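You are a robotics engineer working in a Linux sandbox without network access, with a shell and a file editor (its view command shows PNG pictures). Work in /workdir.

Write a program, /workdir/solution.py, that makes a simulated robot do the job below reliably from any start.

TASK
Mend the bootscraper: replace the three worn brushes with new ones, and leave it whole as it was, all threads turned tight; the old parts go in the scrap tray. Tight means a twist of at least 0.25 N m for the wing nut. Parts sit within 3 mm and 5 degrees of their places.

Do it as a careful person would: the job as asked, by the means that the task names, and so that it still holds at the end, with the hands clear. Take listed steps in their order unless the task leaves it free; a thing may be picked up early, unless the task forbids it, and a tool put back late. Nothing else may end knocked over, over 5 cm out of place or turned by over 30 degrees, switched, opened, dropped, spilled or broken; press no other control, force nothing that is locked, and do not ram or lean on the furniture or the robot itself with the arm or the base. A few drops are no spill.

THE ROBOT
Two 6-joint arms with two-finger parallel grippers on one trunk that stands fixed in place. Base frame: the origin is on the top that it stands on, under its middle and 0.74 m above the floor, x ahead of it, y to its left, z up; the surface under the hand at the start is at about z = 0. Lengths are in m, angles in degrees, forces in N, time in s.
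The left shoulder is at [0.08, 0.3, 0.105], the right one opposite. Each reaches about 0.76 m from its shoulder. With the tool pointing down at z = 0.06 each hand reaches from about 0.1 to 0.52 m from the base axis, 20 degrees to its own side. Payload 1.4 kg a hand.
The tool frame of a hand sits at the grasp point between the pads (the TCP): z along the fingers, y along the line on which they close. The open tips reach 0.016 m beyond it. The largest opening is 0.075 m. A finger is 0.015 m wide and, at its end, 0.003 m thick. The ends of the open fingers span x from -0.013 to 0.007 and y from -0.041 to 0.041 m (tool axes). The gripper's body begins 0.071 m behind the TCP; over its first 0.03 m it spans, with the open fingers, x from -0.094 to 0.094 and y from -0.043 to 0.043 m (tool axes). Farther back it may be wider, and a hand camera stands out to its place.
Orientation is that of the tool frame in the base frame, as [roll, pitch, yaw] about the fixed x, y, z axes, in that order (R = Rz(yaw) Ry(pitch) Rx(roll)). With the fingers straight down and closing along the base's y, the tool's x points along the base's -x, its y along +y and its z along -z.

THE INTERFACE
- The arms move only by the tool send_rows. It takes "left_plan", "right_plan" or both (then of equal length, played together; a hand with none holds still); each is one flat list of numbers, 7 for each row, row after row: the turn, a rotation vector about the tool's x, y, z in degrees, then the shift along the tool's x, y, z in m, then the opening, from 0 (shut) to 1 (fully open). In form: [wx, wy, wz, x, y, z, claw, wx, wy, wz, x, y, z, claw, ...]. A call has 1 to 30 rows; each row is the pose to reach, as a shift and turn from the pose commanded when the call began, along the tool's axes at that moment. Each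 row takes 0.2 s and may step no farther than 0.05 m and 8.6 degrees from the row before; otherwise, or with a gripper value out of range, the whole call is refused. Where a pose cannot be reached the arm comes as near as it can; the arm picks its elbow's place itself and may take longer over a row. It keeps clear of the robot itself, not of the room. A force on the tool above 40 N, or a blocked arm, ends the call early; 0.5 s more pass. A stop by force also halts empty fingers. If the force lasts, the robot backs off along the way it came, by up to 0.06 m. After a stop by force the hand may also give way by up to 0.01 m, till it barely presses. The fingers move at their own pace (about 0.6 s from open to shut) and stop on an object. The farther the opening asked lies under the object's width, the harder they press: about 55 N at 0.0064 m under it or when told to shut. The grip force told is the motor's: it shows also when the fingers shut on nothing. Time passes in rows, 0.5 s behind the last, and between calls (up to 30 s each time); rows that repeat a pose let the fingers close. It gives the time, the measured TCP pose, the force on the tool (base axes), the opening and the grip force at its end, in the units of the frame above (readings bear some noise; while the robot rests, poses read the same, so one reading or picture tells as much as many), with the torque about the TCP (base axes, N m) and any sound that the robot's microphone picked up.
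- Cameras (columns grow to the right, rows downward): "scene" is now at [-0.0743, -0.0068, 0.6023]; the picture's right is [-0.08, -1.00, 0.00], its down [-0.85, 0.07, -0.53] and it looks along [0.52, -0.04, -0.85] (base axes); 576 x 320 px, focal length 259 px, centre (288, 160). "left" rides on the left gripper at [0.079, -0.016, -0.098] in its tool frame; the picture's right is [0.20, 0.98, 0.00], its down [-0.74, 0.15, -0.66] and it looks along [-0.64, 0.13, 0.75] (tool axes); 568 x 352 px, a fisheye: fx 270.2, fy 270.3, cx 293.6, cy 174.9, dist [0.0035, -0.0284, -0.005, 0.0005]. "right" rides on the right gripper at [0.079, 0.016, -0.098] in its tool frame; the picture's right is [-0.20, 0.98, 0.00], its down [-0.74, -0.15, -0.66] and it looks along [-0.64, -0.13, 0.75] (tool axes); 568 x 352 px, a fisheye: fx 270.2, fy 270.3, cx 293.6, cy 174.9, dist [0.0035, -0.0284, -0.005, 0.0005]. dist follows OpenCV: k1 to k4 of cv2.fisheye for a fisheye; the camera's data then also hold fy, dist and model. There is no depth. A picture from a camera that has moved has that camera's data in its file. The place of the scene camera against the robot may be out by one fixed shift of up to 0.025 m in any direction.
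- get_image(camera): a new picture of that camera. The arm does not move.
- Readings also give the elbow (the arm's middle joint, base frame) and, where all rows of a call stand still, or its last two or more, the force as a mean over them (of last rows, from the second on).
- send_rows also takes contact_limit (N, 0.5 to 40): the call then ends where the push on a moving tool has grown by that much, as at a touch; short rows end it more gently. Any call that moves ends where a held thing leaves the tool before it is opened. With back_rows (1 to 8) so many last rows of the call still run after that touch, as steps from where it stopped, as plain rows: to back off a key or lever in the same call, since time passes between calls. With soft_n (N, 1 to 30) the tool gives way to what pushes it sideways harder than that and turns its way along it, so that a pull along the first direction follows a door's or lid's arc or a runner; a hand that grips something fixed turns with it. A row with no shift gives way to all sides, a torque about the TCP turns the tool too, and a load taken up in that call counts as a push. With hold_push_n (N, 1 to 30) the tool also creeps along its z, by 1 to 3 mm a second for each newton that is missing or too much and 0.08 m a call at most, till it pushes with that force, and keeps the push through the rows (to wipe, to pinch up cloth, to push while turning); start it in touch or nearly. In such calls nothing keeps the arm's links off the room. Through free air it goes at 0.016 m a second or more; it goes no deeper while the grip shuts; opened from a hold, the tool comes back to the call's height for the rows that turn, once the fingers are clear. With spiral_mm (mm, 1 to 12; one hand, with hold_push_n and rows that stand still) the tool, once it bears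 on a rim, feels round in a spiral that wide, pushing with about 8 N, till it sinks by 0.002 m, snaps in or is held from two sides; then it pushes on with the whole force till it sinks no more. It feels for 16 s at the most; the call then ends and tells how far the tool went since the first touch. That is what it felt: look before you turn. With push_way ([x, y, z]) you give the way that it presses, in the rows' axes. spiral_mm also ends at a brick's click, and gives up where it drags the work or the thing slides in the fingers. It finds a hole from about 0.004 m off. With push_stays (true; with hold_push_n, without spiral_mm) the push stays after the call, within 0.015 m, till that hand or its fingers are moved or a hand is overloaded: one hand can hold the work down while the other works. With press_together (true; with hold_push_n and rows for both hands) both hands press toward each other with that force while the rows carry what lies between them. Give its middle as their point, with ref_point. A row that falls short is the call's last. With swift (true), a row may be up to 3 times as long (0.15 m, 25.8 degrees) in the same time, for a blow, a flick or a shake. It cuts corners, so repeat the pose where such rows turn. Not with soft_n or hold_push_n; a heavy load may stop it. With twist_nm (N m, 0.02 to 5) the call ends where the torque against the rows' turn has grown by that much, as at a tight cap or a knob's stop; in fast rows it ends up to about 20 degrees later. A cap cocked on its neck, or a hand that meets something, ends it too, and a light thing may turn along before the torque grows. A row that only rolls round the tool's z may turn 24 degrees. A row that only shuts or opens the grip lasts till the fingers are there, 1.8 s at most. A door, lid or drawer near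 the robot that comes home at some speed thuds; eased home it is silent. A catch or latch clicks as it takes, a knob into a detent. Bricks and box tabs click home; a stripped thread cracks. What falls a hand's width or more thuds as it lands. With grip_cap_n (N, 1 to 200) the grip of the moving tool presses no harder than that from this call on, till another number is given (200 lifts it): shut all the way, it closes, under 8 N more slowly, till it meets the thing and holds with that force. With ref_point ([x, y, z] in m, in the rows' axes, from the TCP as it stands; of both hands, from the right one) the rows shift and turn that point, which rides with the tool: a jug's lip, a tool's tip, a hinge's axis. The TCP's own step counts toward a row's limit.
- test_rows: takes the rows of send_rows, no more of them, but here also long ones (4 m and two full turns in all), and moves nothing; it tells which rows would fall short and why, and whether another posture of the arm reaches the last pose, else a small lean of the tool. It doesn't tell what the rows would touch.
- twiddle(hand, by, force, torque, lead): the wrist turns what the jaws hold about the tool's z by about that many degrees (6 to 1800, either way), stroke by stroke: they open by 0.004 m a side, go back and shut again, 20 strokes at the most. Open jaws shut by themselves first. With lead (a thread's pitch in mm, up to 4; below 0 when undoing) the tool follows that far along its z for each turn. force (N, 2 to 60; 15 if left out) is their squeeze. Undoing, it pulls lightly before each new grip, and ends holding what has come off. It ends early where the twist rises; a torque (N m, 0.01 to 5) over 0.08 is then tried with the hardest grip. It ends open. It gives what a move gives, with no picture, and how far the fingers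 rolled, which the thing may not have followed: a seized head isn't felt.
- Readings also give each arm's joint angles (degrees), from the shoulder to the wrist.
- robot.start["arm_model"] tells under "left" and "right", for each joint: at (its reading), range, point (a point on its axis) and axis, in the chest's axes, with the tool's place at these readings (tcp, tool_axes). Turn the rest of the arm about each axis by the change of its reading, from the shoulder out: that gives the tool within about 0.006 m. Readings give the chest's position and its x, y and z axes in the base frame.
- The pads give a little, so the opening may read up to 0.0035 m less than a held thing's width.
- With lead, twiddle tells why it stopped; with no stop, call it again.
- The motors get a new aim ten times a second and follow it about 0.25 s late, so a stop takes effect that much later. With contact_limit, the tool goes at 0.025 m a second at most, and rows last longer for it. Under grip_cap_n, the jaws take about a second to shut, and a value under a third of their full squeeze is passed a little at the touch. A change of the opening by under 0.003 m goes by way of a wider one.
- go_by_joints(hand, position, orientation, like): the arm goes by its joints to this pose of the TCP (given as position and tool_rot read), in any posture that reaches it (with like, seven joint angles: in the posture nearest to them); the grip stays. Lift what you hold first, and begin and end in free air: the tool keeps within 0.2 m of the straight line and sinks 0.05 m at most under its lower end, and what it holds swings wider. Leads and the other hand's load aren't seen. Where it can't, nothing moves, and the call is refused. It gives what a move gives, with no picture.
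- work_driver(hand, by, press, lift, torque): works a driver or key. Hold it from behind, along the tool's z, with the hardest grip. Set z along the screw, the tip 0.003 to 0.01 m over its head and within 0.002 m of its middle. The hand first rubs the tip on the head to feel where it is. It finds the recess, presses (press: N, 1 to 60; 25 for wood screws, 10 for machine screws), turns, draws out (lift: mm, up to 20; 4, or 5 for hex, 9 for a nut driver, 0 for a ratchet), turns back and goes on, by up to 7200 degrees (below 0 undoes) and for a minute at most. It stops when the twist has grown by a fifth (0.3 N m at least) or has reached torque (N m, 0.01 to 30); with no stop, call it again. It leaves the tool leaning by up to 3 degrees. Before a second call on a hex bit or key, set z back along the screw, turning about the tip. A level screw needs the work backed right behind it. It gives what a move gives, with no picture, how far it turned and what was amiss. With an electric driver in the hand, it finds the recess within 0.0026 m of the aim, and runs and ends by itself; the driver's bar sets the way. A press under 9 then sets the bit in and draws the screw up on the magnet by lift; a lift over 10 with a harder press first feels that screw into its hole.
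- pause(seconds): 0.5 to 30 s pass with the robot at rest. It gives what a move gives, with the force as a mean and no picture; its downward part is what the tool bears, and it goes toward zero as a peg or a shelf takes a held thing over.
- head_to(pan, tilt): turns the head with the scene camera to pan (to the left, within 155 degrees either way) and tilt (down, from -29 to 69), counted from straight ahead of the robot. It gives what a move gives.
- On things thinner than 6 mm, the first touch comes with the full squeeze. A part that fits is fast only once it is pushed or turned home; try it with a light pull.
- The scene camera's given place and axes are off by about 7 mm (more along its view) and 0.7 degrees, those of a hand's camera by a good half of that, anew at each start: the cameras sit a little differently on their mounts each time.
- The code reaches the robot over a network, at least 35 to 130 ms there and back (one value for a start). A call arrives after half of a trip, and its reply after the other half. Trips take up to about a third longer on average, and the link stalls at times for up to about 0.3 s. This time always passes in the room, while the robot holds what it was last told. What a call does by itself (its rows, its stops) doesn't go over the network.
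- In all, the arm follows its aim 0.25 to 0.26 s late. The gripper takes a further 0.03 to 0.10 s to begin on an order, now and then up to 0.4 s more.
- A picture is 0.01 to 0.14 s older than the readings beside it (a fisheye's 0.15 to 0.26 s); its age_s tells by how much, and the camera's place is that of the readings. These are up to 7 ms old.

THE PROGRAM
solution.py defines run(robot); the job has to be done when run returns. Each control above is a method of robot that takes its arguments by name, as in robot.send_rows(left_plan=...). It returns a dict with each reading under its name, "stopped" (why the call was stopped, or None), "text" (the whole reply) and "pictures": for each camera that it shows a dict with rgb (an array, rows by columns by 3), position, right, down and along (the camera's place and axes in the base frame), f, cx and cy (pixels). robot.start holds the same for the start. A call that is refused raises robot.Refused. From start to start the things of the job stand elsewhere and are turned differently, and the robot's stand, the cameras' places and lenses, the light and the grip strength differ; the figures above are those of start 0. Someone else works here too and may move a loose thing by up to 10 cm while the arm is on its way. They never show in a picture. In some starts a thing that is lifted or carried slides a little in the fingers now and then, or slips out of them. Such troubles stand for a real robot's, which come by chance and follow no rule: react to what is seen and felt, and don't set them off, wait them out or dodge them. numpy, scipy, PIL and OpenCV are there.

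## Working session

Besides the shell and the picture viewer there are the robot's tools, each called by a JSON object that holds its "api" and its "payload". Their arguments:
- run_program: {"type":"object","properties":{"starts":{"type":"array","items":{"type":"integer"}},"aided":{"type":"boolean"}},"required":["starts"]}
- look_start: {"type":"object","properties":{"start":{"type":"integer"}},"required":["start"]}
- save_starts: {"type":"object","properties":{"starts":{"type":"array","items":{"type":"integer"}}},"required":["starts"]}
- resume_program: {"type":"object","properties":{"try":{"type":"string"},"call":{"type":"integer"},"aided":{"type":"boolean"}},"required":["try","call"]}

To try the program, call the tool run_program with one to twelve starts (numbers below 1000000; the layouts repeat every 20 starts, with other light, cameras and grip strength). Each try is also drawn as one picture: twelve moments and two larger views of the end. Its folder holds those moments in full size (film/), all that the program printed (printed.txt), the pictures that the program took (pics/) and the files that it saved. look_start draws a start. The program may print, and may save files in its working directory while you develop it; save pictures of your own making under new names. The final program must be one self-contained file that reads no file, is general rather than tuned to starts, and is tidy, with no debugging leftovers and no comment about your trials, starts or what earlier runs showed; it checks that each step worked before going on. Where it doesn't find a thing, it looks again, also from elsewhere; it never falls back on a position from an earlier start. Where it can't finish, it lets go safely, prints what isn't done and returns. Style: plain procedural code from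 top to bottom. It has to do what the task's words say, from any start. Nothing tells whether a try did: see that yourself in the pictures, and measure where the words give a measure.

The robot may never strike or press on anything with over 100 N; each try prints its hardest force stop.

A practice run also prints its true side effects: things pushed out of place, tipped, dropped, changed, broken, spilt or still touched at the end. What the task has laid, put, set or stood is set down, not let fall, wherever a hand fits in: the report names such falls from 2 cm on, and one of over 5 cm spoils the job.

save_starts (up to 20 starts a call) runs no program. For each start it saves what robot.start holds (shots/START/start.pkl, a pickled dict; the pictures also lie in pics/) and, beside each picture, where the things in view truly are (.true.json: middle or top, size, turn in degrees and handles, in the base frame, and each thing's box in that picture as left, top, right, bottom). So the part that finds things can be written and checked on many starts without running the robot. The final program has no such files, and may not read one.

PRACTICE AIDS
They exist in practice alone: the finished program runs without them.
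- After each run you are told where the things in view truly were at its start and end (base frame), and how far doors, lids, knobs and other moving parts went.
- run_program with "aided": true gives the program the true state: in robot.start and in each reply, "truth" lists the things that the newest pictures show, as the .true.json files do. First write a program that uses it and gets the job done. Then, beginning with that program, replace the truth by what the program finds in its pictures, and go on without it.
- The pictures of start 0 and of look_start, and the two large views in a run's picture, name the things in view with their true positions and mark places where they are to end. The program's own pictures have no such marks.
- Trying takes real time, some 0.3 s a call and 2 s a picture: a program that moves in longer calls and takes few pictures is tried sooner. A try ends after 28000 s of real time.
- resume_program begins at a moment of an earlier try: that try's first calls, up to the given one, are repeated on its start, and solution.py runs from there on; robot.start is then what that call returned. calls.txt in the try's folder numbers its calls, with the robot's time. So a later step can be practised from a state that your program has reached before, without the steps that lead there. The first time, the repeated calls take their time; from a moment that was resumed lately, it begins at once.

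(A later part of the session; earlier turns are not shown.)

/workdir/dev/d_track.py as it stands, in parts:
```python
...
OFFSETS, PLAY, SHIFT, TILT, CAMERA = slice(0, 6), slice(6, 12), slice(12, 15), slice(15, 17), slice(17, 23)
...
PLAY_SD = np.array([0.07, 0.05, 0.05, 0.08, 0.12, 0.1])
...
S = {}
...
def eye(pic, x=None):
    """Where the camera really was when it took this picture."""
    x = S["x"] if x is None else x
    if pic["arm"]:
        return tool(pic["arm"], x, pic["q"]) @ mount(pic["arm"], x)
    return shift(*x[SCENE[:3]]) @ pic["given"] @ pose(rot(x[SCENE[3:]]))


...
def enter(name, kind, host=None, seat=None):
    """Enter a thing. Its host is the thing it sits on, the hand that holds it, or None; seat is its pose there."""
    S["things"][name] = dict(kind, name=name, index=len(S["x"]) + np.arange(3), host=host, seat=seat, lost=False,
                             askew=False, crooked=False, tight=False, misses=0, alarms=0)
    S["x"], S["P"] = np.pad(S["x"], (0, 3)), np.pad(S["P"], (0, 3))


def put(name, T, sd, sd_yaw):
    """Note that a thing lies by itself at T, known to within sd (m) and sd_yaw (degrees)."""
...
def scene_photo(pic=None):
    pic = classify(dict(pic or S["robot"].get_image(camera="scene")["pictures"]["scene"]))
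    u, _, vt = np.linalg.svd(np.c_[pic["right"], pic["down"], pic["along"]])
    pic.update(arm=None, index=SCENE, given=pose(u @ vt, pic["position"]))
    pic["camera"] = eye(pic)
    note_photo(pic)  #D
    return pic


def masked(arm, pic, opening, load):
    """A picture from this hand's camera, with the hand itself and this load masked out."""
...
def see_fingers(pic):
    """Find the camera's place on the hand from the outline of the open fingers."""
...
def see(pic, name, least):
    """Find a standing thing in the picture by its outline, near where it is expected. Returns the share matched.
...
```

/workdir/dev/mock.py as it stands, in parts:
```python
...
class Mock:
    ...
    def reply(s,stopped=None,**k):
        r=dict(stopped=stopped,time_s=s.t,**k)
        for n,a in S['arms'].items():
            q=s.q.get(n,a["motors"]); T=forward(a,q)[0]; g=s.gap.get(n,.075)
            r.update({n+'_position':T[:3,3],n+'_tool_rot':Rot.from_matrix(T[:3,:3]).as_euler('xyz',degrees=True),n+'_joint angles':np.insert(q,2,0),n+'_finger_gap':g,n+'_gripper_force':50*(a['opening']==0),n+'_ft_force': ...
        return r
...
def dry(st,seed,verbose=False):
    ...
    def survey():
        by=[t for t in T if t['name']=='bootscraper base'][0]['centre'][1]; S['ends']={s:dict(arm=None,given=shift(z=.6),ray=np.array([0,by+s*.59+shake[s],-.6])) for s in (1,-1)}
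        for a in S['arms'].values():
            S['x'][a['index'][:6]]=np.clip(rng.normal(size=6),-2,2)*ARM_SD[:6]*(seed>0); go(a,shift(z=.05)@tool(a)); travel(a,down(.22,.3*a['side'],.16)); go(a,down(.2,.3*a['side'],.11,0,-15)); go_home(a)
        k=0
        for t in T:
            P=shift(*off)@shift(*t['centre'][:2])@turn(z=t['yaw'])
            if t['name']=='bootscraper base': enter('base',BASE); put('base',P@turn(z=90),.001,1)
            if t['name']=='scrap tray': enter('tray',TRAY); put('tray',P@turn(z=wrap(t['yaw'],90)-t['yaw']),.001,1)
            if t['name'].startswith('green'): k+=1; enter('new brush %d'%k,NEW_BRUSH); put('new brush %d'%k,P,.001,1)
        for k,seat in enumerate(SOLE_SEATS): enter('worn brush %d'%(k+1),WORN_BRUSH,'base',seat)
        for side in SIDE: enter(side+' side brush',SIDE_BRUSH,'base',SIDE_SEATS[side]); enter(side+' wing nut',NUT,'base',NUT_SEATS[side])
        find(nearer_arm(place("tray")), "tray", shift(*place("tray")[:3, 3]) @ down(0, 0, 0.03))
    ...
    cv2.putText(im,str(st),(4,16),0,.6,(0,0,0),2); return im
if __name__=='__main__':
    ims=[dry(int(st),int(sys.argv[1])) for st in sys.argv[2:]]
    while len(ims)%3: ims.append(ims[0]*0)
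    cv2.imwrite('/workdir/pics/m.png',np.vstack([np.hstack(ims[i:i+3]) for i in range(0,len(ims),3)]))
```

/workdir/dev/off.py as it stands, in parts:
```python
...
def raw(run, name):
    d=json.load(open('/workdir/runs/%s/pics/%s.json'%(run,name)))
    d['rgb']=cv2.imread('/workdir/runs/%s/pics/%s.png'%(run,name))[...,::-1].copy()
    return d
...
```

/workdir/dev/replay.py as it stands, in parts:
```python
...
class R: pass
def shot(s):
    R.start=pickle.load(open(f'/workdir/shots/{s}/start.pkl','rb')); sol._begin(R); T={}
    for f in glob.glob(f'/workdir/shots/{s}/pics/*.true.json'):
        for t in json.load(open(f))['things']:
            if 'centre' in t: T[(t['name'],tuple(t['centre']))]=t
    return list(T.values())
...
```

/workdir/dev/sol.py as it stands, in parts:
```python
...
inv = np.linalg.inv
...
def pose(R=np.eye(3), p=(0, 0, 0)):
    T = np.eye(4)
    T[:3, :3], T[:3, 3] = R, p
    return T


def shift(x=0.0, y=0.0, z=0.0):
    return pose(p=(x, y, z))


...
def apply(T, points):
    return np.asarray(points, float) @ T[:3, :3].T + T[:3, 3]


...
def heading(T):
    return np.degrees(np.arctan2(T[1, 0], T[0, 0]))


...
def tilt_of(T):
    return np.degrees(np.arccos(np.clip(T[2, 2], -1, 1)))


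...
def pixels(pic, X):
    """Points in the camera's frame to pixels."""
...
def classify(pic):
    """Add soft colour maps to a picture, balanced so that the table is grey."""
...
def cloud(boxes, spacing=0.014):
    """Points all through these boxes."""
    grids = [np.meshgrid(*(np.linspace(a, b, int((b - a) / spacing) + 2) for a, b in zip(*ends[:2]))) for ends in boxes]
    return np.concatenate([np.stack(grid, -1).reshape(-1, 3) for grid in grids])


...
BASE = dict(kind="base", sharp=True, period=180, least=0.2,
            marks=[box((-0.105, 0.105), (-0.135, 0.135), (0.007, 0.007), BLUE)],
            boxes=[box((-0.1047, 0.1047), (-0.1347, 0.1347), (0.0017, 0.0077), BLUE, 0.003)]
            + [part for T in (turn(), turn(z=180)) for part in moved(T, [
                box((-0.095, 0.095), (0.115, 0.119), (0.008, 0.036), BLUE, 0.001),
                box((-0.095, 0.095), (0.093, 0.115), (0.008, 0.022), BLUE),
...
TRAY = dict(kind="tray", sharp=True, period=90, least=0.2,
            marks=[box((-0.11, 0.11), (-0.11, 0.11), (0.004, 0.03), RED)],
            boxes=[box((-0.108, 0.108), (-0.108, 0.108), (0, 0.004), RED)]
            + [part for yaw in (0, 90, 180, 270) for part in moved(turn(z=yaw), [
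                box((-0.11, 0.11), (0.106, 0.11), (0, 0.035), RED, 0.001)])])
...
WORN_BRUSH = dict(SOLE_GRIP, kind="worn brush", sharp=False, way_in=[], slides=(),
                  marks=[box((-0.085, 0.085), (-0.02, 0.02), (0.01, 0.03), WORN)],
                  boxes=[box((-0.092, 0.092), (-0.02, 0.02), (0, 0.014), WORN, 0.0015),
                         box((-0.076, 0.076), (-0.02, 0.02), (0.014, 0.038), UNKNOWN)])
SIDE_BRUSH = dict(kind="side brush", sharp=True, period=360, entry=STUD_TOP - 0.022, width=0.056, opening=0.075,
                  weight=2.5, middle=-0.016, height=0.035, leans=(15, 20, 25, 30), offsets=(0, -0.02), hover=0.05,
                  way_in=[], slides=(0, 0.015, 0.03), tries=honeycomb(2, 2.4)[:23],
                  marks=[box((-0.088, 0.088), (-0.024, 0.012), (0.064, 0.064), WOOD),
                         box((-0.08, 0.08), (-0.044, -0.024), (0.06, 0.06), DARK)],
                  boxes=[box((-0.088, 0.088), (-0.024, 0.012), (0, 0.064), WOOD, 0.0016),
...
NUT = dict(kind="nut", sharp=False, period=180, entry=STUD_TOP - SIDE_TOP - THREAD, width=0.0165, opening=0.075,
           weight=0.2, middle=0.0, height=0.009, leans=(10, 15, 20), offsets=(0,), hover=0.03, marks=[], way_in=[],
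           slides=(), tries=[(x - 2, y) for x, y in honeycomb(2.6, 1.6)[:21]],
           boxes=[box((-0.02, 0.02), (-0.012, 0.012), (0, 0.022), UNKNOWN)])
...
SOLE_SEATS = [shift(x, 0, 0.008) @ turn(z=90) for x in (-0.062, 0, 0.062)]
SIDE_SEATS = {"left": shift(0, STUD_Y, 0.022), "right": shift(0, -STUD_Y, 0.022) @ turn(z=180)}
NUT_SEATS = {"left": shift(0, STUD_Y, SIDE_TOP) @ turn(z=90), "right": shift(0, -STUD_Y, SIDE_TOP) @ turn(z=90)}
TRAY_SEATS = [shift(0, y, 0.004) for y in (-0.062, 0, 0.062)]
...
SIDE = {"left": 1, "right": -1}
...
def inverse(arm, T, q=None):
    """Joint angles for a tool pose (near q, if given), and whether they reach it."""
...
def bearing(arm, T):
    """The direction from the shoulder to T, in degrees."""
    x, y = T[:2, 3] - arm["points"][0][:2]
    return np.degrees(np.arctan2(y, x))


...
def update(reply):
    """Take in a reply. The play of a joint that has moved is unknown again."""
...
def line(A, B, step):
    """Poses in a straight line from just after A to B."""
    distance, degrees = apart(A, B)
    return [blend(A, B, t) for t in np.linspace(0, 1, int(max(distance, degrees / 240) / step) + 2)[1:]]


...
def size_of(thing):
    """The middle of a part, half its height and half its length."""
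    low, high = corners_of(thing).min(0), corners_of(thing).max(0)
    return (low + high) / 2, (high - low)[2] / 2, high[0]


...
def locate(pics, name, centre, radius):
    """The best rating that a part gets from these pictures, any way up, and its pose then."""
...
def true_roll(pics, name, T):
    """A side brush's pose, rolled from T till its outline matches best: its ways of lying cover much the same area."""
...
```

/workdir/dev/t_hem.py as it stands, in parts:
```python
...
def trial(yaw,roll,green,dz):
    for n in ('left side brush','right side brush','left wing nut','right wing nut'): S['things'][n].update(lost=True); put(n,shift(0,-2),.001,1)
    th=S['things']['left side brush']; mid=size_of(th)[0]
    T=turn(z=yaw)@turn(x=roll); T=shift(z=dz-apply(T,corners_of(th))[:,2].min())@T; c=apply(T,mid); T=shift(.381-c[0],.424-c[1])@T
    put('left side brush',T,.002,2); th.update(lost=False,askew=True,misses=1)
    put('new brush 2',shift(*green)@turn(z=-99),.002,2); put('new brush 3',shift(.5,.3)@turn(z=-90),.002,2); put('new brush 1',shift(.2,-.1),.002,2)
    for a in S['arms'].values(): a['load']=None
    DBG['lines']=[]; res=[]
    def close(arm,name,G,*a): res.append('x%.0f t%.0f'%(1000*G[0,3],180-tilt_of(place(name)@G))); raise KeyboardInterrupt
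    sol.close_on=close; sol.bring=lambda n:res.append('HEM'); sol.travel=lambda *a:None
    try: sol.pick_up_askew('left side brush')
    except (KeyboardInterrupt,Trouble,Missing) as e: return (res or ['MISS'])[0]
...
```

```bash
cd /workdir/dev; (TURNED=any OMP_NUM_THREADS=1 nohup nice python3 mock.py 5 0 3 4 15 2 7 13 8 > /tmp/any.txt 2>&1 &); cat off.py | head -20; sed -n 1,54p d_track.py; cat > t_239.py <<'E'
from replay import *
import off
RUN='030_start239'
T=shot(239); arm=S['arms']['right']
def cam(p):
    u,_,vt=np.linalg.svd(np.c_[p['right'],p['down'],p['along']]); return pose(u@vt,p['position'])
M=inv(arm['read'])@cam(R.start['pictures']['right'])
def rp(name):
    d=off.raw(RUN,name+'_right'); T=cam(d)@inv(M); g=np.array([bearing(arm,T),10,100,60,90,0.])
    q,ok=inverse(arm,T,g); assert ok
    arm.update(q=q,read=T,motors=q,aim=q,sent=T,gap=.075)
    i=arm['index'][PLAY]; S['x'][i]=0; S['P'][i,:]=0; S['P'][:,i]=0; S['P'][i,i]=PLAY_SD**2
    return masked(arm,classify(d),.075,None)
S['ends']={s:dict(arm=None,given=shift(z=.6),ray=np.array([0,y,-.6])) for s,y in ((1,.48),(-1,-.695))}
enter('base',BASE); put('base',shift(.335,-.108),.005,1); enter('tray',TRAY); put('tray',shift(.345,-.408),.005,1)
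for k,seat in enumerate(SOLE_SEATS): enter('worn brush %d'%(k+1),WORN_BRUSH,'base',seat)
for side in SIDE: enter(side+' side brush',SIDE_BRUSH,'base',SIDE_SEATS[side]); enter(side+' wing nut',NUT,'base',NUT_SEATS[side])
print(see_fingers(rp('015')), see(rp('023'),'tray',.6),[round(see(rp(n),'base',.6),2) for n in ('028','032','040','060','079','098','118')])
for k,seat in enumerate(TRAY_SEATS): S['things']['worn brush %d'%(k+1)].update(host='tray',seat=seat)
name='right side brush'; put(name,shift(.1,-.6),.003,3); S['things'][name]['lost']=True
if __name__=='__main__':
  ims=[]
  for names in (('520','524','528'),('532','536','540'),('558','562','566'),('584','588','592'),('643','647','651')):
    pics=[rp(n) for n in names]; c=np.array([.06,-.62,.032]); r,T=locate(pics,name,c,.168); t0=tilt_of(T)
    T2=true_roll(pics,name,T) if 25<t0<155 else T
    print(names,'%.2f'%r,(1000*apply(T,size_of(SIDE_BRUSH)[0])).round(),'yaw %.0f tilt %.0f -> %.0f'%(heading(T),t0,tilt_of(T2)),(1000*apply(T2,size_of(SIDE_BRUSH)[0])).round(),T2[2,:3],flush=True)
    for p in pics:
        im=p['rgb'][...,::-1].copy()
        for b,col in zip(SIDE_BRUSH['boxes'],((0,0,255),(255,255,0))):
            C=cloud([b],9); uv=np.int32(pixels(p,apply(inv(eye(p))@T2,C)))
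            for i in range(8):
                for j in range(i):
                    if (np.abs(C[i]-C[j])>1e-6).sum()==1: cv2.line(im,tuple(uv[i]),tuple(uv[j]),col,1)
        ims.append(cv2.resize(im[::-1,::-1],None,fx=.8,fy=.8))
  cv2.imwrite('/workdir/pics/m.png',np.vstack([np.hstack(ims[i:i+3]) for i in range(0,len(ims),3)]))
E
sleep 3; ls ../shots/239; time OMP_NUM_THREADS=1 python3 t_239.py
```

```text
"""Offline look at the pictures of a run without a log."""
import json, cv2, numpy as np
from sol import *
import sol
def raw(run, name):
    d=json.load(open('/workdir/runs/%s/pics/%s.json'%(run,name)))
    d['rgb']=cv2.imread('/workdir/runs/%s/pics/%s.png'%(run,name))[...,::-1].copy()
    return d
def pic(run, name):
    d=classify(raw(run,name)); u,_,vt=np.linalg.svd(np.c_[d['right'],d['down'],d['along']])
    d.update(camera=pose(u@vt,d['position'])); return d


# ---------------------------------------------------------------- what is where
# One Kalman filter holds the errors of both arms and of the scene camera, and the places (x, y, yaw) of the things.
# For each arm: joint offsets, play in the joints, the shift and tilt of its stand, and the camera's place on its mount.

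OFFSETS, PLAY, SHIFT, TILT, CAMERA = slice(0, 6), slice(6, 12), slice(12, 15), slice(15, 17), slice(17, 23)
SCENE = np.arange(46, 52)
PLAY_SD = np.array([0.07, 0.05, 0.05, 0.08, 0.12, 0.1])
ARM_SD = np.r_[0.8, 0.2, 0.25, 3, 2.5, 3.5, PLAY_SD, [0.03] * 3, 0.006, 0.007, [0.0035] * 3, [0.004] * 3]
SHOULDER_DROOP, STAND_TILT = 1.0, -0.0165    # usual errors: degrees in the second joint, radians about y
MISFIT_SD = np.r_[0, 0, 0, 0.4, 0.4, 0.4, [0] * 6, [0.002] * 3, [0] * 8, 0.001, 0.001, 0.4]
SCENE_SD = np.r_[[0.016] * 3, [0.008] * 3]
SIGHT_SD = np.r_[[0.00015] * 3, [0.0012] * 3]
MOUNT = {"left": pose(rot([-0.5998, -0.4878, 1.3035]), [0.0786, -0.0162, -0.0973]),
         "right": pose(rot([-0.5153, -0.6327, 1.6894]), [0.0786, 0.0162, -0.0973])}

# A finger in mm, measured from its pad: two hulls around it, and the edges that the camera sees against the table.
FINGER_HULLS = [[(-8, 0, 16), (8, 0, 16), (8, 3, 16), (-8, 3, 16), (8, 8, -12), (8, 0, -12), (-28, 0, -12)],
                [(8, 8, -12), (8, 0, -12), (-28, 0, -12), (8, 26, -55), (12, 26, -72), (9, 0, -72), (-52, 0, -47),
                 (-40, 28, -63)]]
FINGER_EDGES = [([(-4.0, 0, 15.9), (-14.1, 0, 5.5), (-40.7, 0, -31.6)],
                 [(7, 1.5, 18.8), (7, 7.1, -11.9), (7, 21.8, -47.3)]),
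                ([(-4.1, 0, 17.1), (-15.4, 0, 7.1), (-36.6, 0, -34.1)],
                 [(7, 1.0, 21.1), (7, 7.1, -12.4), (7, 23.0, -50.3)])]

S = {}


def begin(robot):
    """Set up the filter. The arms' readings of the tool's position are right in their rest posture."""
    S.update(robot=robot, things={}, x=np.zeros(52), P=np.diag(np.r_[ARM_SD, ARM_SD, SCENE_SD] ** 2))
    S["arms"] = {name: new_arm(robot.start, name) for name in SIDE}
    for k, arm in enumerate(S["arms"].values()):
        arm.update(index=23 * k + np.arange(23), load=None, home=False, snags=[])
        S["x"][arm["index"][[OFFSETS.start + 1, TILT.start + 1]]] = SHOULDER_DROOP, STAND_TILT
        confirm(lambda x: tool(arm, x), arm["index"], np.array([0.002, 0.002, 0.004, 1, 1, 1]))


def mount(arm, x=None):
    return MOUNT[arm["name"]] @ nudge((S["x"] if x is None else x)[arm["index"]][CAMERA])


def stand(arm, errors):
    R, shoulder = rot([*errors[TILT], 0]), arm["points"][0]
    return pose(R, errors[SHIFT] + shoulder - R @ shoulder)


def tool(arm, x=None, q=None):
    """Where the tool really is."""
    errors = (S["x"] if x is None else x)[arm["index"]]
    return stand(arm, errors) @ forward(arm, (arm["q"] if q is None else q) + errors[OFFSETS] + errors[PLAY])[0]


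pics
start.pkl
True 0.7976878612716763 [np.float64(0.94), np.float64(0.95), np.float64(0.94), np.float64(1.0), np.float64(0.99), np.float64(0.99), np.float64(0.73)]
('520', '524', '528') 0.56 [  73. -607.   43.] yaw -46 tilt 151 -> 135 [  72. -606.   44.] [-0.009 -0.701 -0.713]
('532', '536', '540') 0.63 [  74. -610.   44.] yaw -45 tilt 168 -> 168 [  74. -610.   44.] [-0.083 -0.185 -0.979]
('558', '562', '566') 1.04 [  68. -564.   25.] yaw 87 tilt 54 -> 55 [  67. -563.   25.] [0.005 0.817 0.577]
('584', '588', '592') 0.91 [ 121. -570.   35.] yaw 1 tilt 172 -> 172 [ 121. -570.   35.] [-0.01  -0.135 -0.991]
('643', '647', '651') 0.86 [ 116. -585.   35.] yaw -0 tilt 170 -> 170 [ 116. -585.   35.] [ 0.007 -0.171 -0.985]
real	0m16.107s
user	0m15.332s
sys	0m0.466s
```

View /workdir/pics/m.png

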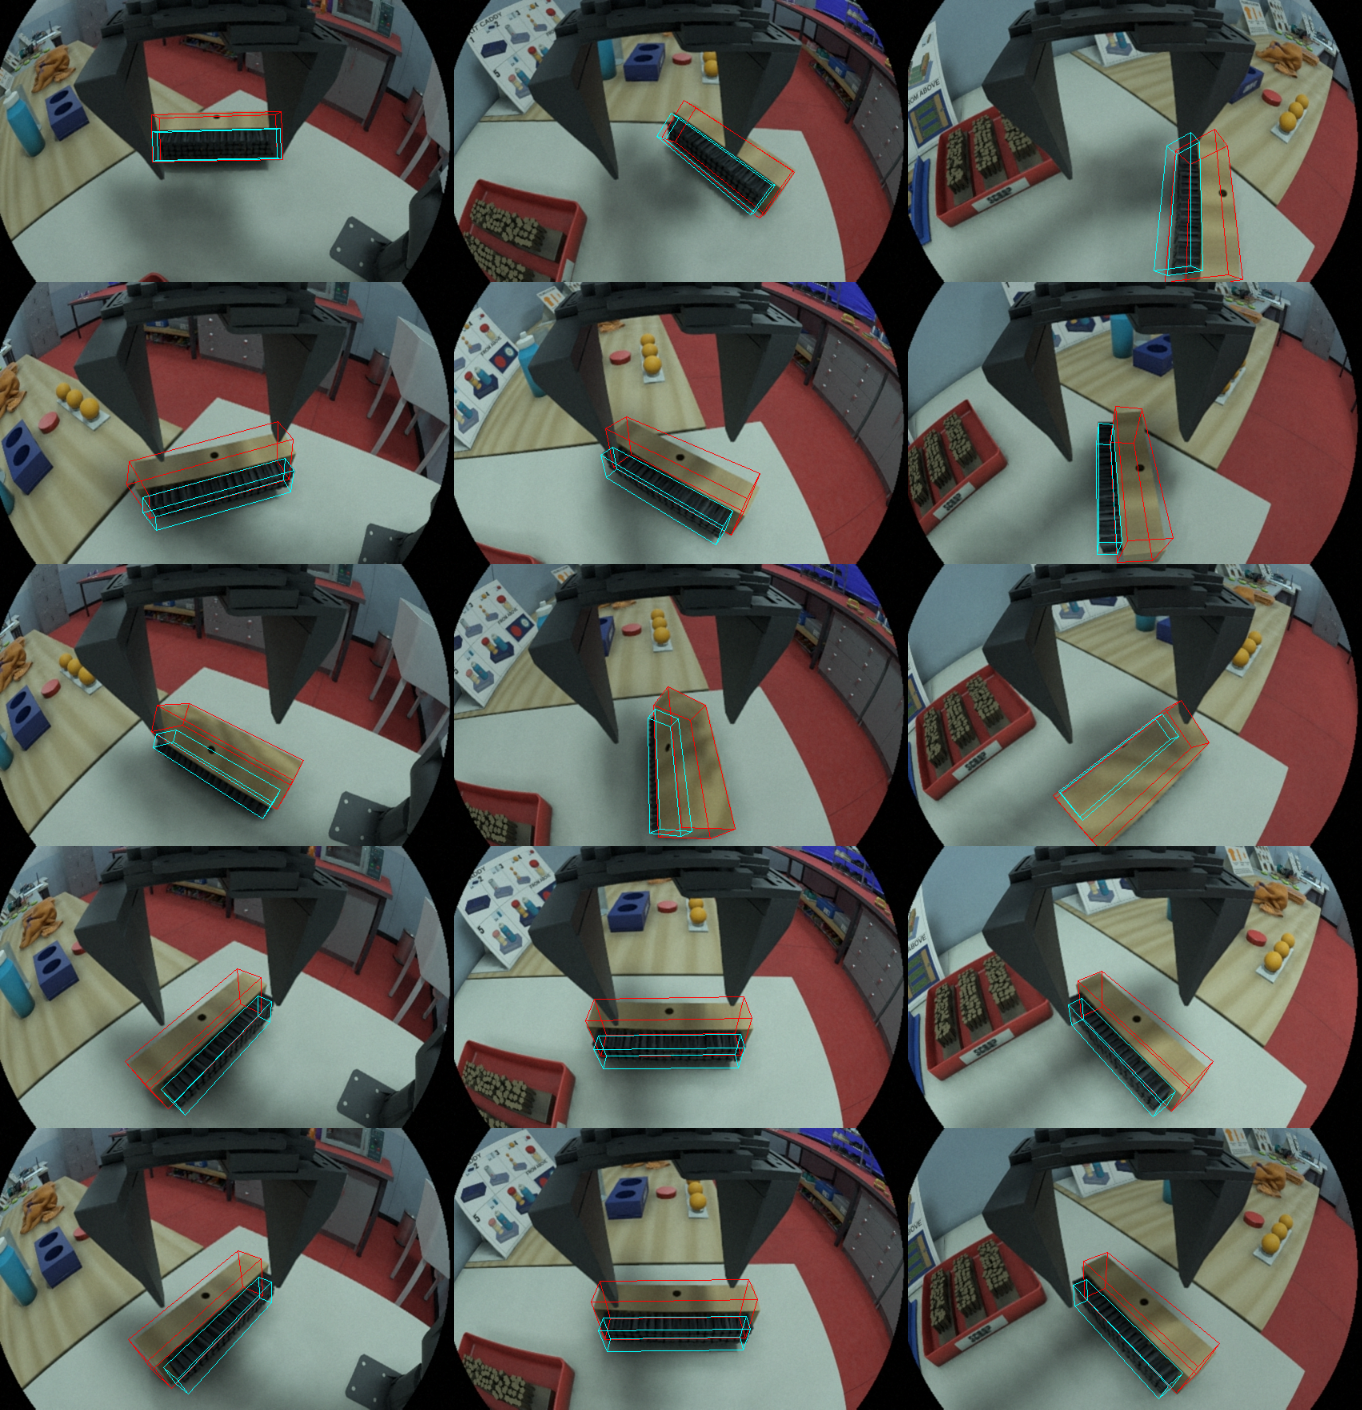

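```bash
cd /workdir/dev; cat /tmp/any.txt | tail -40; cat t_239.py; grep -n "def " f_search.py
```

```text
Done: the new brushes are in, both wing nuts are tight, and the worn brushes are in the tray.
start 0 t 370 cpu 40 leaf 37 elbow 7 q2 41 lack [-0.0, -0.0, -0.0] close [] | rs:r15 ls:r15 wb:r10 wb:r10 wb:r10 nb:l10 nb:r10 nb:l10 nb:r10 nb:l20 ls:r15 rs:r15 rs:r15 rw(28,-58) rs(12,-54) lw(4,-48) ls(18,-16)! nb(20,8) nb(20,8) ls(12,-4) rs(20,4) rs(10,-56)! []
from replay import *
import off
RUN='030_start239'
T=shot(239); arm=S['arms']['right']
def cam(p):
    u,_,vt=np.linalg.svd(np.c_[p['right'],p['down'],p['along']]); return pose(u@vt,p['position'])
M=inv(arm['read'])@cam(R.start['pictures']['right'])
def rp(name):
    d=off.raw(RUN,name+'_right'); T=cam(d)@inv(M); g=np.array([bearing(arm,T),10,100,60,90,0.])
    q,ok=inverse(arm,T,g); assert ok
    arm.update(q=q,read=T,motors=q,aim=q,sent=T,gap=.075)
    i=arm['index'][PLAY]; S['x'][i]=0; S['P'][i,:]=0; S['P'][:,i]=0; S['P'][i,i]=PLAY_SD**2
    return masked(arm,classify(d),.075,None)
S['ends']={s:dict(arm=None,given=shift(z=.6),ray=np.array([0,y,-.6])) for s,y in ((1,.48),(-1,-.695))}
enter('base',BASE); put('base',shift(.335,-.108),.005,1); enter('tray',TRAY); put('tray',shift(.345,-.408),.005,1)
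for k,seat in enumerate(SOLE_SEATS): enter('worn brush %d'%(k+1),WORN_BRUSH,'base',seat)
for side in SIDE: enter(side+' side brush',SIDE_BRUSH,'base',SIDE_SEATS[side]); enter(side+' wing nut',NUT,'base',NUT_SEATS[side])
print(see_fingers(rp('015')), see(rp('023'),'tray',.6),[round(see(rp(n),'base',.6),2) for n in ('028','032','040','060','079','098','118')])
for k,seat in enumerate(TRAY_SEATS): S['things']['worn brush %d'%(k+1)].update(host='tray',seat=seat)
name='right side brush'; put(name,shift(.1,-.6),.003,3); S['things'][name]['lost']=True
if __name__=='__main__':
  ims=[]
  for names in (('520','524','528'),('532','536','540'),('558','562','566'),('584','588','592'),('643','647','651')):
    pics=[rp(n) for n in names]; c=np.array([.06,-.62,.032]); r,T=locate(pics,name,c,.168); t0=tilt_of(T)
    T2=true_roll(pics,name,T) if 25<t0<155 else T
    print(names,'%.2f'%r,(1000*apply(T,size_of(SIDE_BRUSH)[0])).round(),'yaw %.0f tilt %.0f -> %.0f'%(heading(T),t0,tilt_of(T2)),(1000*apply(T2,size_of(SIDE_BRUSH)[0])).round(),T2[2,:3],flush=True)
    for p in pics:
        im=p['rgb'][...,::-1].copy()
        for b,col in zip(SIDE_BRUSH['boxes'],((0,0,255),(255,255,0))):
            C=cloud([b],9); uv=np.int32(pixels(p,apply(inv(eye(p))@T2,C)))
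            for i in range(8):
                for j in range(i):
                    if (np.abs(C[i]-C[j])>1e-6).sum()==1: cv2.line(im,tuple(uv[i]),tuple(uv[j]),col,1)
        ims.append(cv2.resize(im[::-1,::-1],None,fx=.8,fy=.8))
  cv2.imwrite('/workdir/pics/m.png',np.vstack([np.hstack(ims[i:i+3]) for i in range(0,len(ims),3)]))
9:def corners_of(thing):
13:def size_of(thing):
19:def skin(thing, count, random):
36:def evidence(pic, name, centre):
54:def look_up(pic, X):
61:def hunches(pics, name, centre, radius):
79:def rate(pics, ground, poses, points, normals, colours):
101:def locate(pics, name, centre, radius):
124:def true_roll(pics, name, T):
134:def close_ups(centre, length):
151:def inspect(name, centre):
166:def guesses(name):
184:def seat_at(thing, T):
195:def search(name):
```

```bash
cd /workdir/dev; cat f_search.py
```

```text
# ---------------------------------------------------------------- searching for a part that fell

LOOKALIKES = {WOOD: (WOOD, WORN, UNKNOWN), BROWN: (WOOD, WORN, UNKNOWN), GREEN: (GREEN,), DARK: (DARK, WORN, UNKNOWN),
              STEEL: (DARK, UNKNOWN)}


def corners_of(thing):
    return np.concatenate([corners for corners, _ in thing["solids"]])


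def size_of(thing):
    """The middle of a part, half its height and half its length."""
    low, high = corners_of(thing).min(0), corners_of(thing).max(0)
    return (low + high) / 2, (high - low)[2] / 2, high[0]


def skin(thing, count, random):
    """Points evenly spread over a part's surface, counted from its middle: points, normals, colours."""
    hulls, samples = [ConvexHull(corners) for corners, _ in thing["solids"]], []
    for hull, (corners, colour) in zip(hulls, thing["solids"]):
        faces = corners[hull.simplices]
        areas = np.cumsum(norm(np.cross(faces[:, 1] - faces[:, 0], faces[:, 2] - faces[:, 0]), axis=1) / 2)
        chosen = np.searchsorted(areas, np.arange(0, hull.area * 0.999, sum(h.area for h in hulls) / count))
        points = (random.dirichlet([1, 1, 1], len(chosen))[:, :, None] * faces[chosen]).sum(1)
        normals = hull.equations[chosen, :3]
        raised = np.c_[points + 1e-4 * normals, np.ones(len(points))]
        outside = np.all([(raised @ h.equations.T).max(1) > 0 for h in hulls], 0)
        bore = (colour == STEEL) & (norm(points[:, :2], axis=1) < 0.0042)
        samples.append(np.c_[points, normals, np.full(len(points), colour)][outside & ~bore])
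    points, normals, colours = np.split(np.concatenate(samples).astype(np.float32), [3, 6], 1)
    return points - size_of(thing)[0].astype(np.float32), normals, colours[:, 0].astype(int)


def evidence(pic, name, centre):
    """Add to a picture how far off the known things are, and where it shows the part's colours (1) or not (-1)."""
    height, width = pic["hidden"].shape
    uv = np.stack(np.meshgrid(np.arange(0.5, width, 2), np.arange(0.5, height, 2)), -1).reshape(-1, 2)
    scene = [(inv(eye(pic)) @ T, boxes) for T, boxes in [*obstacles(), (place("base"), LEAFLET)]]
    depth, expected = (v.reshape(height // 2, -1).repeat(2, 0).repeat(2, 1) for v in cast(scene, rays(pic, uv)))
    distance = norm(eye(pic)[:3, 3] - centre)
    gains = np.zeros((UNKNOWN, height, width), np.float32)
    for _, colour in S["things"][name]["solids"]:
        shown, alike = pic["maps"][colour], np.isin(expected, LOOKALIKES[colour]).astype(np.uint8)
        if colour == STEEL:
            shown = cv2.morphologyEx(shown, cv2.MORPH_TOPHAT, np.ones([int(0.022 * pic["f"] / distance)] * 2))
            shown *= 1 - cv2.dilate(pic["maps"][BLUE], np.ones((7, 7)))
        gains[colour] = (shown * (2 - cv2.dilate(alike, np.ones((5, 5)))) - 1) * ~pic["hidden"]
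    gains[:, [0, -1]] = gains[:, :, [0, -1]] = 0
    return dict(pic, camera=eye(pic), depth=depth, gains=gains, distance=distance)


def look_up(pic, X):
    """The rows and columns of points in the camera's frame, and whether nothing known hides them."""
    u, v = np.clip(pixels(pic, X.reshape(-1, 3)) + 0.5, 0, np.array(pic["depth"].shape[::-1]) - 1).astype(int).T
    v, u = v.reshape(X.shape[:-1]), u.reshape(X.shape[:-1])
    return v, u, pic["depth"][v, u] > norm(X, axis=-1) - 0.006


def hunches(pics, name, centre, radius):
    """Points on the table and the things where the pictures show most of a part's colours: values, points."""
    thing = S["things"][name]
    half, colours = size_of(thing)[1], [colour for _, colour in thing["solids"] if colour != DARK]
    x, y = np.meshgrid(centre[0] + ticks(radius, half / 6), centre[1] + ticks(radius, half / 6))
    points = np.stack([x, y, 0 * x], -1)
    ground = relief()[tuple(np.moveaxis(cells(points), -1, 0)[::-1])]
    points[..., 2] = ground + half
    shown, count = 0, 0.3
    for pic in pics:
        v, u, seen = look_up(pic, apply(inv(pic["camera"]), points))
        gain = pic["gains"][colours].max(0)[v, u] * seen
        shown, count = shown + gain.clip(0, 1), count + np.abs(gain)
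    values = cv2.GaussianBlur((shown / count) ** 2, (0, 0), 3)
    ok = (ground < 0.11) & (x > -0.04) & (x < 0.65)
    return values[ok], points[ok]


def rate(pics, ground, poses, points, normals, colours):
    """For each pose of a part, how much of it the pictures show, less what they deny and less if it does not rest.

    Steel shows where it mirrors the sky. A new brush must show some green, for the side brushes are of wood too."""
    shown = 0
    for pic in pics:
        T = (inv(pic["camera"]) @ poses).astype(np.float32)
        X, outward = spread(T, points), normals @ T[:, :3, :3].transpose(0, 2, 1)
        distance = norm(X, axis=2)
        facing = np.maximum(-(X * outward).sum(2) / distance, 0)
        up = pic["camera"][2, :3].astype(np.float32)
        shows = (colours != STEEL) | (X @ up / distance + 2 * facing * (outward @ up) > 0)
        v, u, seen = look_up(pic, X)
        shown += pic["gains"][colours, v, u] * seen * shows * facing * (pic["distance"] / distance) ** 2
    total, green = (4 * (shown * counted).mean(1) / len(pics) for counted in (1, colours == GREEN))
    total = np.minimum(total, 5 * green + 0.25) if GREEN in colours else total
    X = spread(poses, points)
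    x, y = np.moveaxis(cells(X), -1, 0)
    sunk, raised = -X[..., 2].min(1), poses[:, 2, 3] - ground[y, x].max(1) - points[:, 2].max()
    return total - 20 * np.maximum(sunk - 0.002, 0) - 15 * np.maximum(raised - 0.003, 0)


def locate(pics, name, centre, radius):
    """The best rating that a part gets from these pictures, any way up, and its pose then."""
    thing, random, ground = S["things"][name], np.random.default_rng(0), relief()
    (middle, half, length), pics = size_of(thing), [evidence(pic, name, centre) for pic in pics]
    values, points = hunches(pics, name, centre, radius)
    count, odds = 6000, values ** 3 + 1e-12
    angles = np.c_[random.uniform(0, 360, count), random.normal(0, 10, count), random.uniform(0, 360, count)]
    poses = np.tile(np.eye(4), (count, 1, 1))
    poses[:, :3, :3] = Rotation.from_euler("xyz", angles, degrees=True).as_matrix()
    poses[:, :3, 3] = points[random.choice(len(points), count, p=odds / odds.sum())]
    poses = poses[np.argsort(-rate(pics, ground, poses, *skin(thing, 150, random)))]
    rounds = [(60, 200, 1)] * 4 + [(30, 300, 0.5)] * 4 + [(10, 800, 0.25)] * 4 + [(3, 2500, 0.1)] * 5
    for kept, samples, scale in rounds:
        steps = random.normal(0, scale, (kept, 30, 6)) * np.r_[0.4 * length, half, half, 1, [half / length] * 2] / 2
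        steps *= random.random((kept, 30, 6)) < 0.5
        steps[:, :4] = np.outer([0, 1, 2, 3], [0, 0, 0, np.pi / 2, 0, 0])
        steps[:, 4:6] = [0, 0, 0, 0, np.pi, 0], [0, 0, 0, 0, 0, np.pi]
        tried = np.array([[T @ nudge(step) for step in row] for T, row in zip(poses, steps)])
        ratings = rate(pics, ground, tried.reshape(-1, 4, 4), *skin(thing, samples, random)).reshape(kept, -1)
        poses = tried[range(kept), ratings.argmax(1)][np.argsort(-ratings.max(1))]
    return ratings.max(), poses[0] @ shift(*-middle)


def true_roll(pics, name, T):
    """A side brush's pose, rolled from T till its outline matches best: its ways of lying cover much the same area."""
    middle, covariance, results = shift(*size_of(SIDE_BRUSH)[0]), np.diag(np.r_[[0.005] * 3, 0.05, 0.03, 0.04] ** 2), []
    for guess in (T @ middle @ turn(x=roll) @ inv(middle) for roll in range(-45, 46, 15)):
        matches = [fit(pic, inv(eye(pic)) @ guess, covariance, *features(pic, name)) for pic in pics]
        change = np.mean([unnudge(inv(guess) @ eye(pic) @ match[0]) for pic, match in zip(pics, matches)], 0)
        results.append((sum(match[2] for match in matches), guess @ nudge(change)))
    return max(results, key=lambda result: result[0])[1]


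def close_ups(centre, length):
    """Pictures from several sides of a part that lies at centre."""
    sky, points, pics = skyline(), hand_points(OPEN), []
    for arm in sorted(S["arms"].values(), key=lambda arm: reach(arm, shift(*centre))):
        for aside in (-50, 0, 50) if len(pics) < 2 else ():
            facing = shift(*centre) @ turn(z=bearing(arm, shift(*centre)) + aside)
            for lean in 5, 15, 25, 35, -10:
                T = facing @ turn(y=-lean) @ down(-0.3 * length, 0, 0.03 + length)
                T = shift(z=np.clip(lack_of_height(sky, [T], points)[0], 0, 0.1)) @ T
                if can_look(arm, T, sky, points) and within_reach(arm, [T]) and allowed(arm, [T]):
                    travel(arm, T, OPEN)
                    pics.append(photo(arm))
                    see(pics[-1], "base", 0.7)
                    break
    return pics


def inspect(name, centre):
    """Look closely at a place, and again if the part shows off to one side. Returns its rating and pose."""
    (middle, _, length), found = size_of(S["things"][name]), (0.0, None)
    for _ in range(2):
        pics = close_ups(centre, length)
        found = locate(pics, name, centre, 0.08 + length) if pics else found
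        if pics and S["things"][name]["kind"] == "side brush" and 25 < tilt_of(found[1]) < 155:
            found = found[0], true_roll(pics, name, found[1])
        log("  INSPECT", name, (1000 * centre).round(), len(pics), "rating %.2f" % found[0], *([(1000 * apply(found[1], middle)).round(), "yaw %.0f tilt %.0f" % (heading(found[1]), tilt_of(found[1]))] if pics else []))  #D
        if found[0] < 0.08 or norm(apply(found[1], middle) - centre) < 0.02 + length / 4:
            break
        centre = apply(found[1], middle)
    return found


def guesses(name):
    """Ever more places where a lost part may lie, beginning under the place where it last was."""
    middle, half, _ = size_of(S["things"][name])
    was = apply(place(name), middle)
    was[2] = min(relief()[tuple(cells(was)[::-1])], SIDE_TOP) + half
    tried = [was]
    yield was
    for pic in views(was[:2]):
        values, points = hunches([evidence(pic, name, was)], name, was, 0.45)
        values /= 1 + (norm(points - was, axis=1) / 0.3) ** 2
        for least in 0.06, 0.2:
            values *= np.min([norm((points - other)[:, :2], axis=1) for other in tried], 0) > 0.05
            log("  hunch %.2f" % values.max(), (1000 * points[values.argmax()]).round())  #D
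            if values.max() > least:
                tried.append(points[values.argmax()])
                yield tried[-1]


def seat_at(thing, T):
    """The seat on the base that a part found at T is in, or None."""
    middle = size_of(thing)[0]
    for seat in ways_round(thing, SEATS[thing["kind"]]):
        there = place("base") @ seat
        if (norm(apply(T, middle) - apply(there, middle)) < 0.01 and T[:3, 0] @ there[:3, 0] > 0.995
                and (tilt_of(T) < 25 or thing["kind"] == "worn brush")):
            return seat
    return None


def search(name):
    """Find a lost part, and note whether it is back in a seat, stands on the table or lies askew."""
    thing, rating, T = S["things"][name], 0.0, None
    for centre in guesses(name):
        rating, T = max((rating, T), inspect(name, centre), key=lambda found: found[0])
        if rating > min(0.15 + 0.05 * thing["misses"], 0.35) or rating > 0.15 and seat_at(thing, T) is not None:
            break
    if rating < 0.12:
        raise Missing("the %s is nowhere to be seen" % name)
    if thing["kind"] == "worn brush":
        middle = shift(*size_of(thing)[0])
        T = min((T @ middle @ turn(x=roll) @ inv(middle) for roll in (0, 90, 180, 270)), key=tilt_of)
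    if thing["kind"] == "nut" and abs(T[2, 0]) < 0.5 < abs(T[2, 1]):
        T = T @ turn(z=-np.degrees(np.arctan(T[2, 0] / T[2, 1])))
    middle, half, _ = size_of(thing)
    stands = abs(apply(T, middle)[2] - half) < 0.008 and tilt_of(T) < 25 and thing["misses"] < 3
    level = shift(*apply(T, middle)[:2]) @ turn(z=heading(T)) @ shift(*-middle[:2])
    put(name, level if stands else T, 0.002, 2)
    thing.update(lost=False, askew=not stands)
    if seat_at(thing, T) is not None:
        thing.update(host="base", seat=seat_at(thing, T), askew=False)
    log("  FOUND", name, "rating %.2f" % rating, "host", thing["host"], "askew", thing["askew"], "tilt %.0f" % tilt_of(T))  #D
    note_truth(name)  #D
```

```bash
cd /workdir/dev; ps aux | grep -c "python"; ps aux | grep python | head; grep -n "SIDE_BRUSH *=" -A8 c_parts.py; grep -n "def features" -A32 d_track.py b_vision.py | head -80; nproc
```

```text
3
agent    18177  0.0  0.0   4320  2672 ?        S    05:21   0:00 grep python
39:SIDE_BRUSH = dict(kind="side brush", sharp=True, period=360, entry=STUD_TOP - 0.022, width=0.056, opening=0.075,
40-                  weight=2.5, middle=-0.016, height=0.035, leans=(15, 20, 25, 30), offsets=(0, -0.02), hover=0.05,
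41-                  way_in=[], slides=(0, 0.015, 0.03), tries=honeycomb(2, 2.4)[:23],
42-                  marks=[box((-0.088, 0.088), (-0.024, 0.012), (0.064, 0.064), WOOD),
43-                         box((-0.08, 0.08), (-0.044, -0.024), (0.06, 0.06), DARK)],
44-                  boxes=[box((-0.088, 0.088), (-0.024, 0.012), (0, 0.064), WOOD, 0.0016),
45-                         box((-0.08, 0.08), (-0.044, -0.024), (0.024, 0.062), DARK)])
46-NUT = dict(kind="nut", sharp=False, period=180, entry=STUD_TOP - SIDE_TOP - THREAD, width=0.0165, opening=0.075,
47-           weight=0.2, middle=0.0, height=0.009, leans=(10, 15, 20), offsets=(0,), hover=0.03, marks=[], way_in=[],
d_track.py:219:def features(pic, name):
d_track.py-220-    """Functions from a thing's pose in the camera's frame to its outline and its tufts, with all else in the way."""
d_track.py-221-    boxes, others = assembly(name), surroundings(pic, name)
d_track.py-222-    gaps = S["things"][name]["kind"] == "new brush" and (lambda T: find_gaps(pic, T, [(T, boxes), *others]))
d_track.py-223-    return lambda T: outline(pic, T, boxes, others), gaps
d_track.py-224-
d_track.py-225-
d_track.py-226-def sighting(pic, name):
d_track.py-227-    """A thing's pose in the camera's frame as a function of the state, and the states that it depends on."""
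d_track.py-228-    return lambda x: inv(eye(pic, x)) @ place(name, x), np.r_[pic["index"], S["things"][name]["index"]]
d_track.py-229-
d_track.py-230-
d_track.py-231-def see(pic, name, least):
d_track.py-232-    """Find a standing thing in the picture by its outline, near where it is expected. Returns the share matched.
d_track.py-233-
d_track.py-234-    If it matches clearly better with the arm some mm further off than was thought, that is taken to be so."""
d_track.py-235-    log("  see", name)  #D
d_track.py-236-    (model, index), before = sighting(pic, name), (S["x"], S["P"].copy())
d_track.py-237-    sd = SIGHT_SD * (12 if name == "tray" else 1)
d_track.py-238-
d_track.py-239-    def match(*prior):
d_track.py-240-        return fit(pic, *prior, *features(pic, name))
d_track.py-241-
d_track.py-242-    share = observe(model, index, match, least, sd)
d_track.py-243-    if share < 0.85 and pic["arm"]:
d_track.py-244-        first, (S["x"], S["P"]) = (S["x"], S["P"]), before
d_track.py-245-        S["P"][index, index] += MISFIT_SD ** 2
d_track.py-246-        second = observe(model, index, match, least, sd)
d_track.py-247-        if second < max(share + 0.08, least):
d_track.py-248-            S["x"], S["P"] = first
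d_track.py-249-        share = second if second >= share + 0.08 else share
d_track.py-250-    return share
d_track.py-251-
2
```

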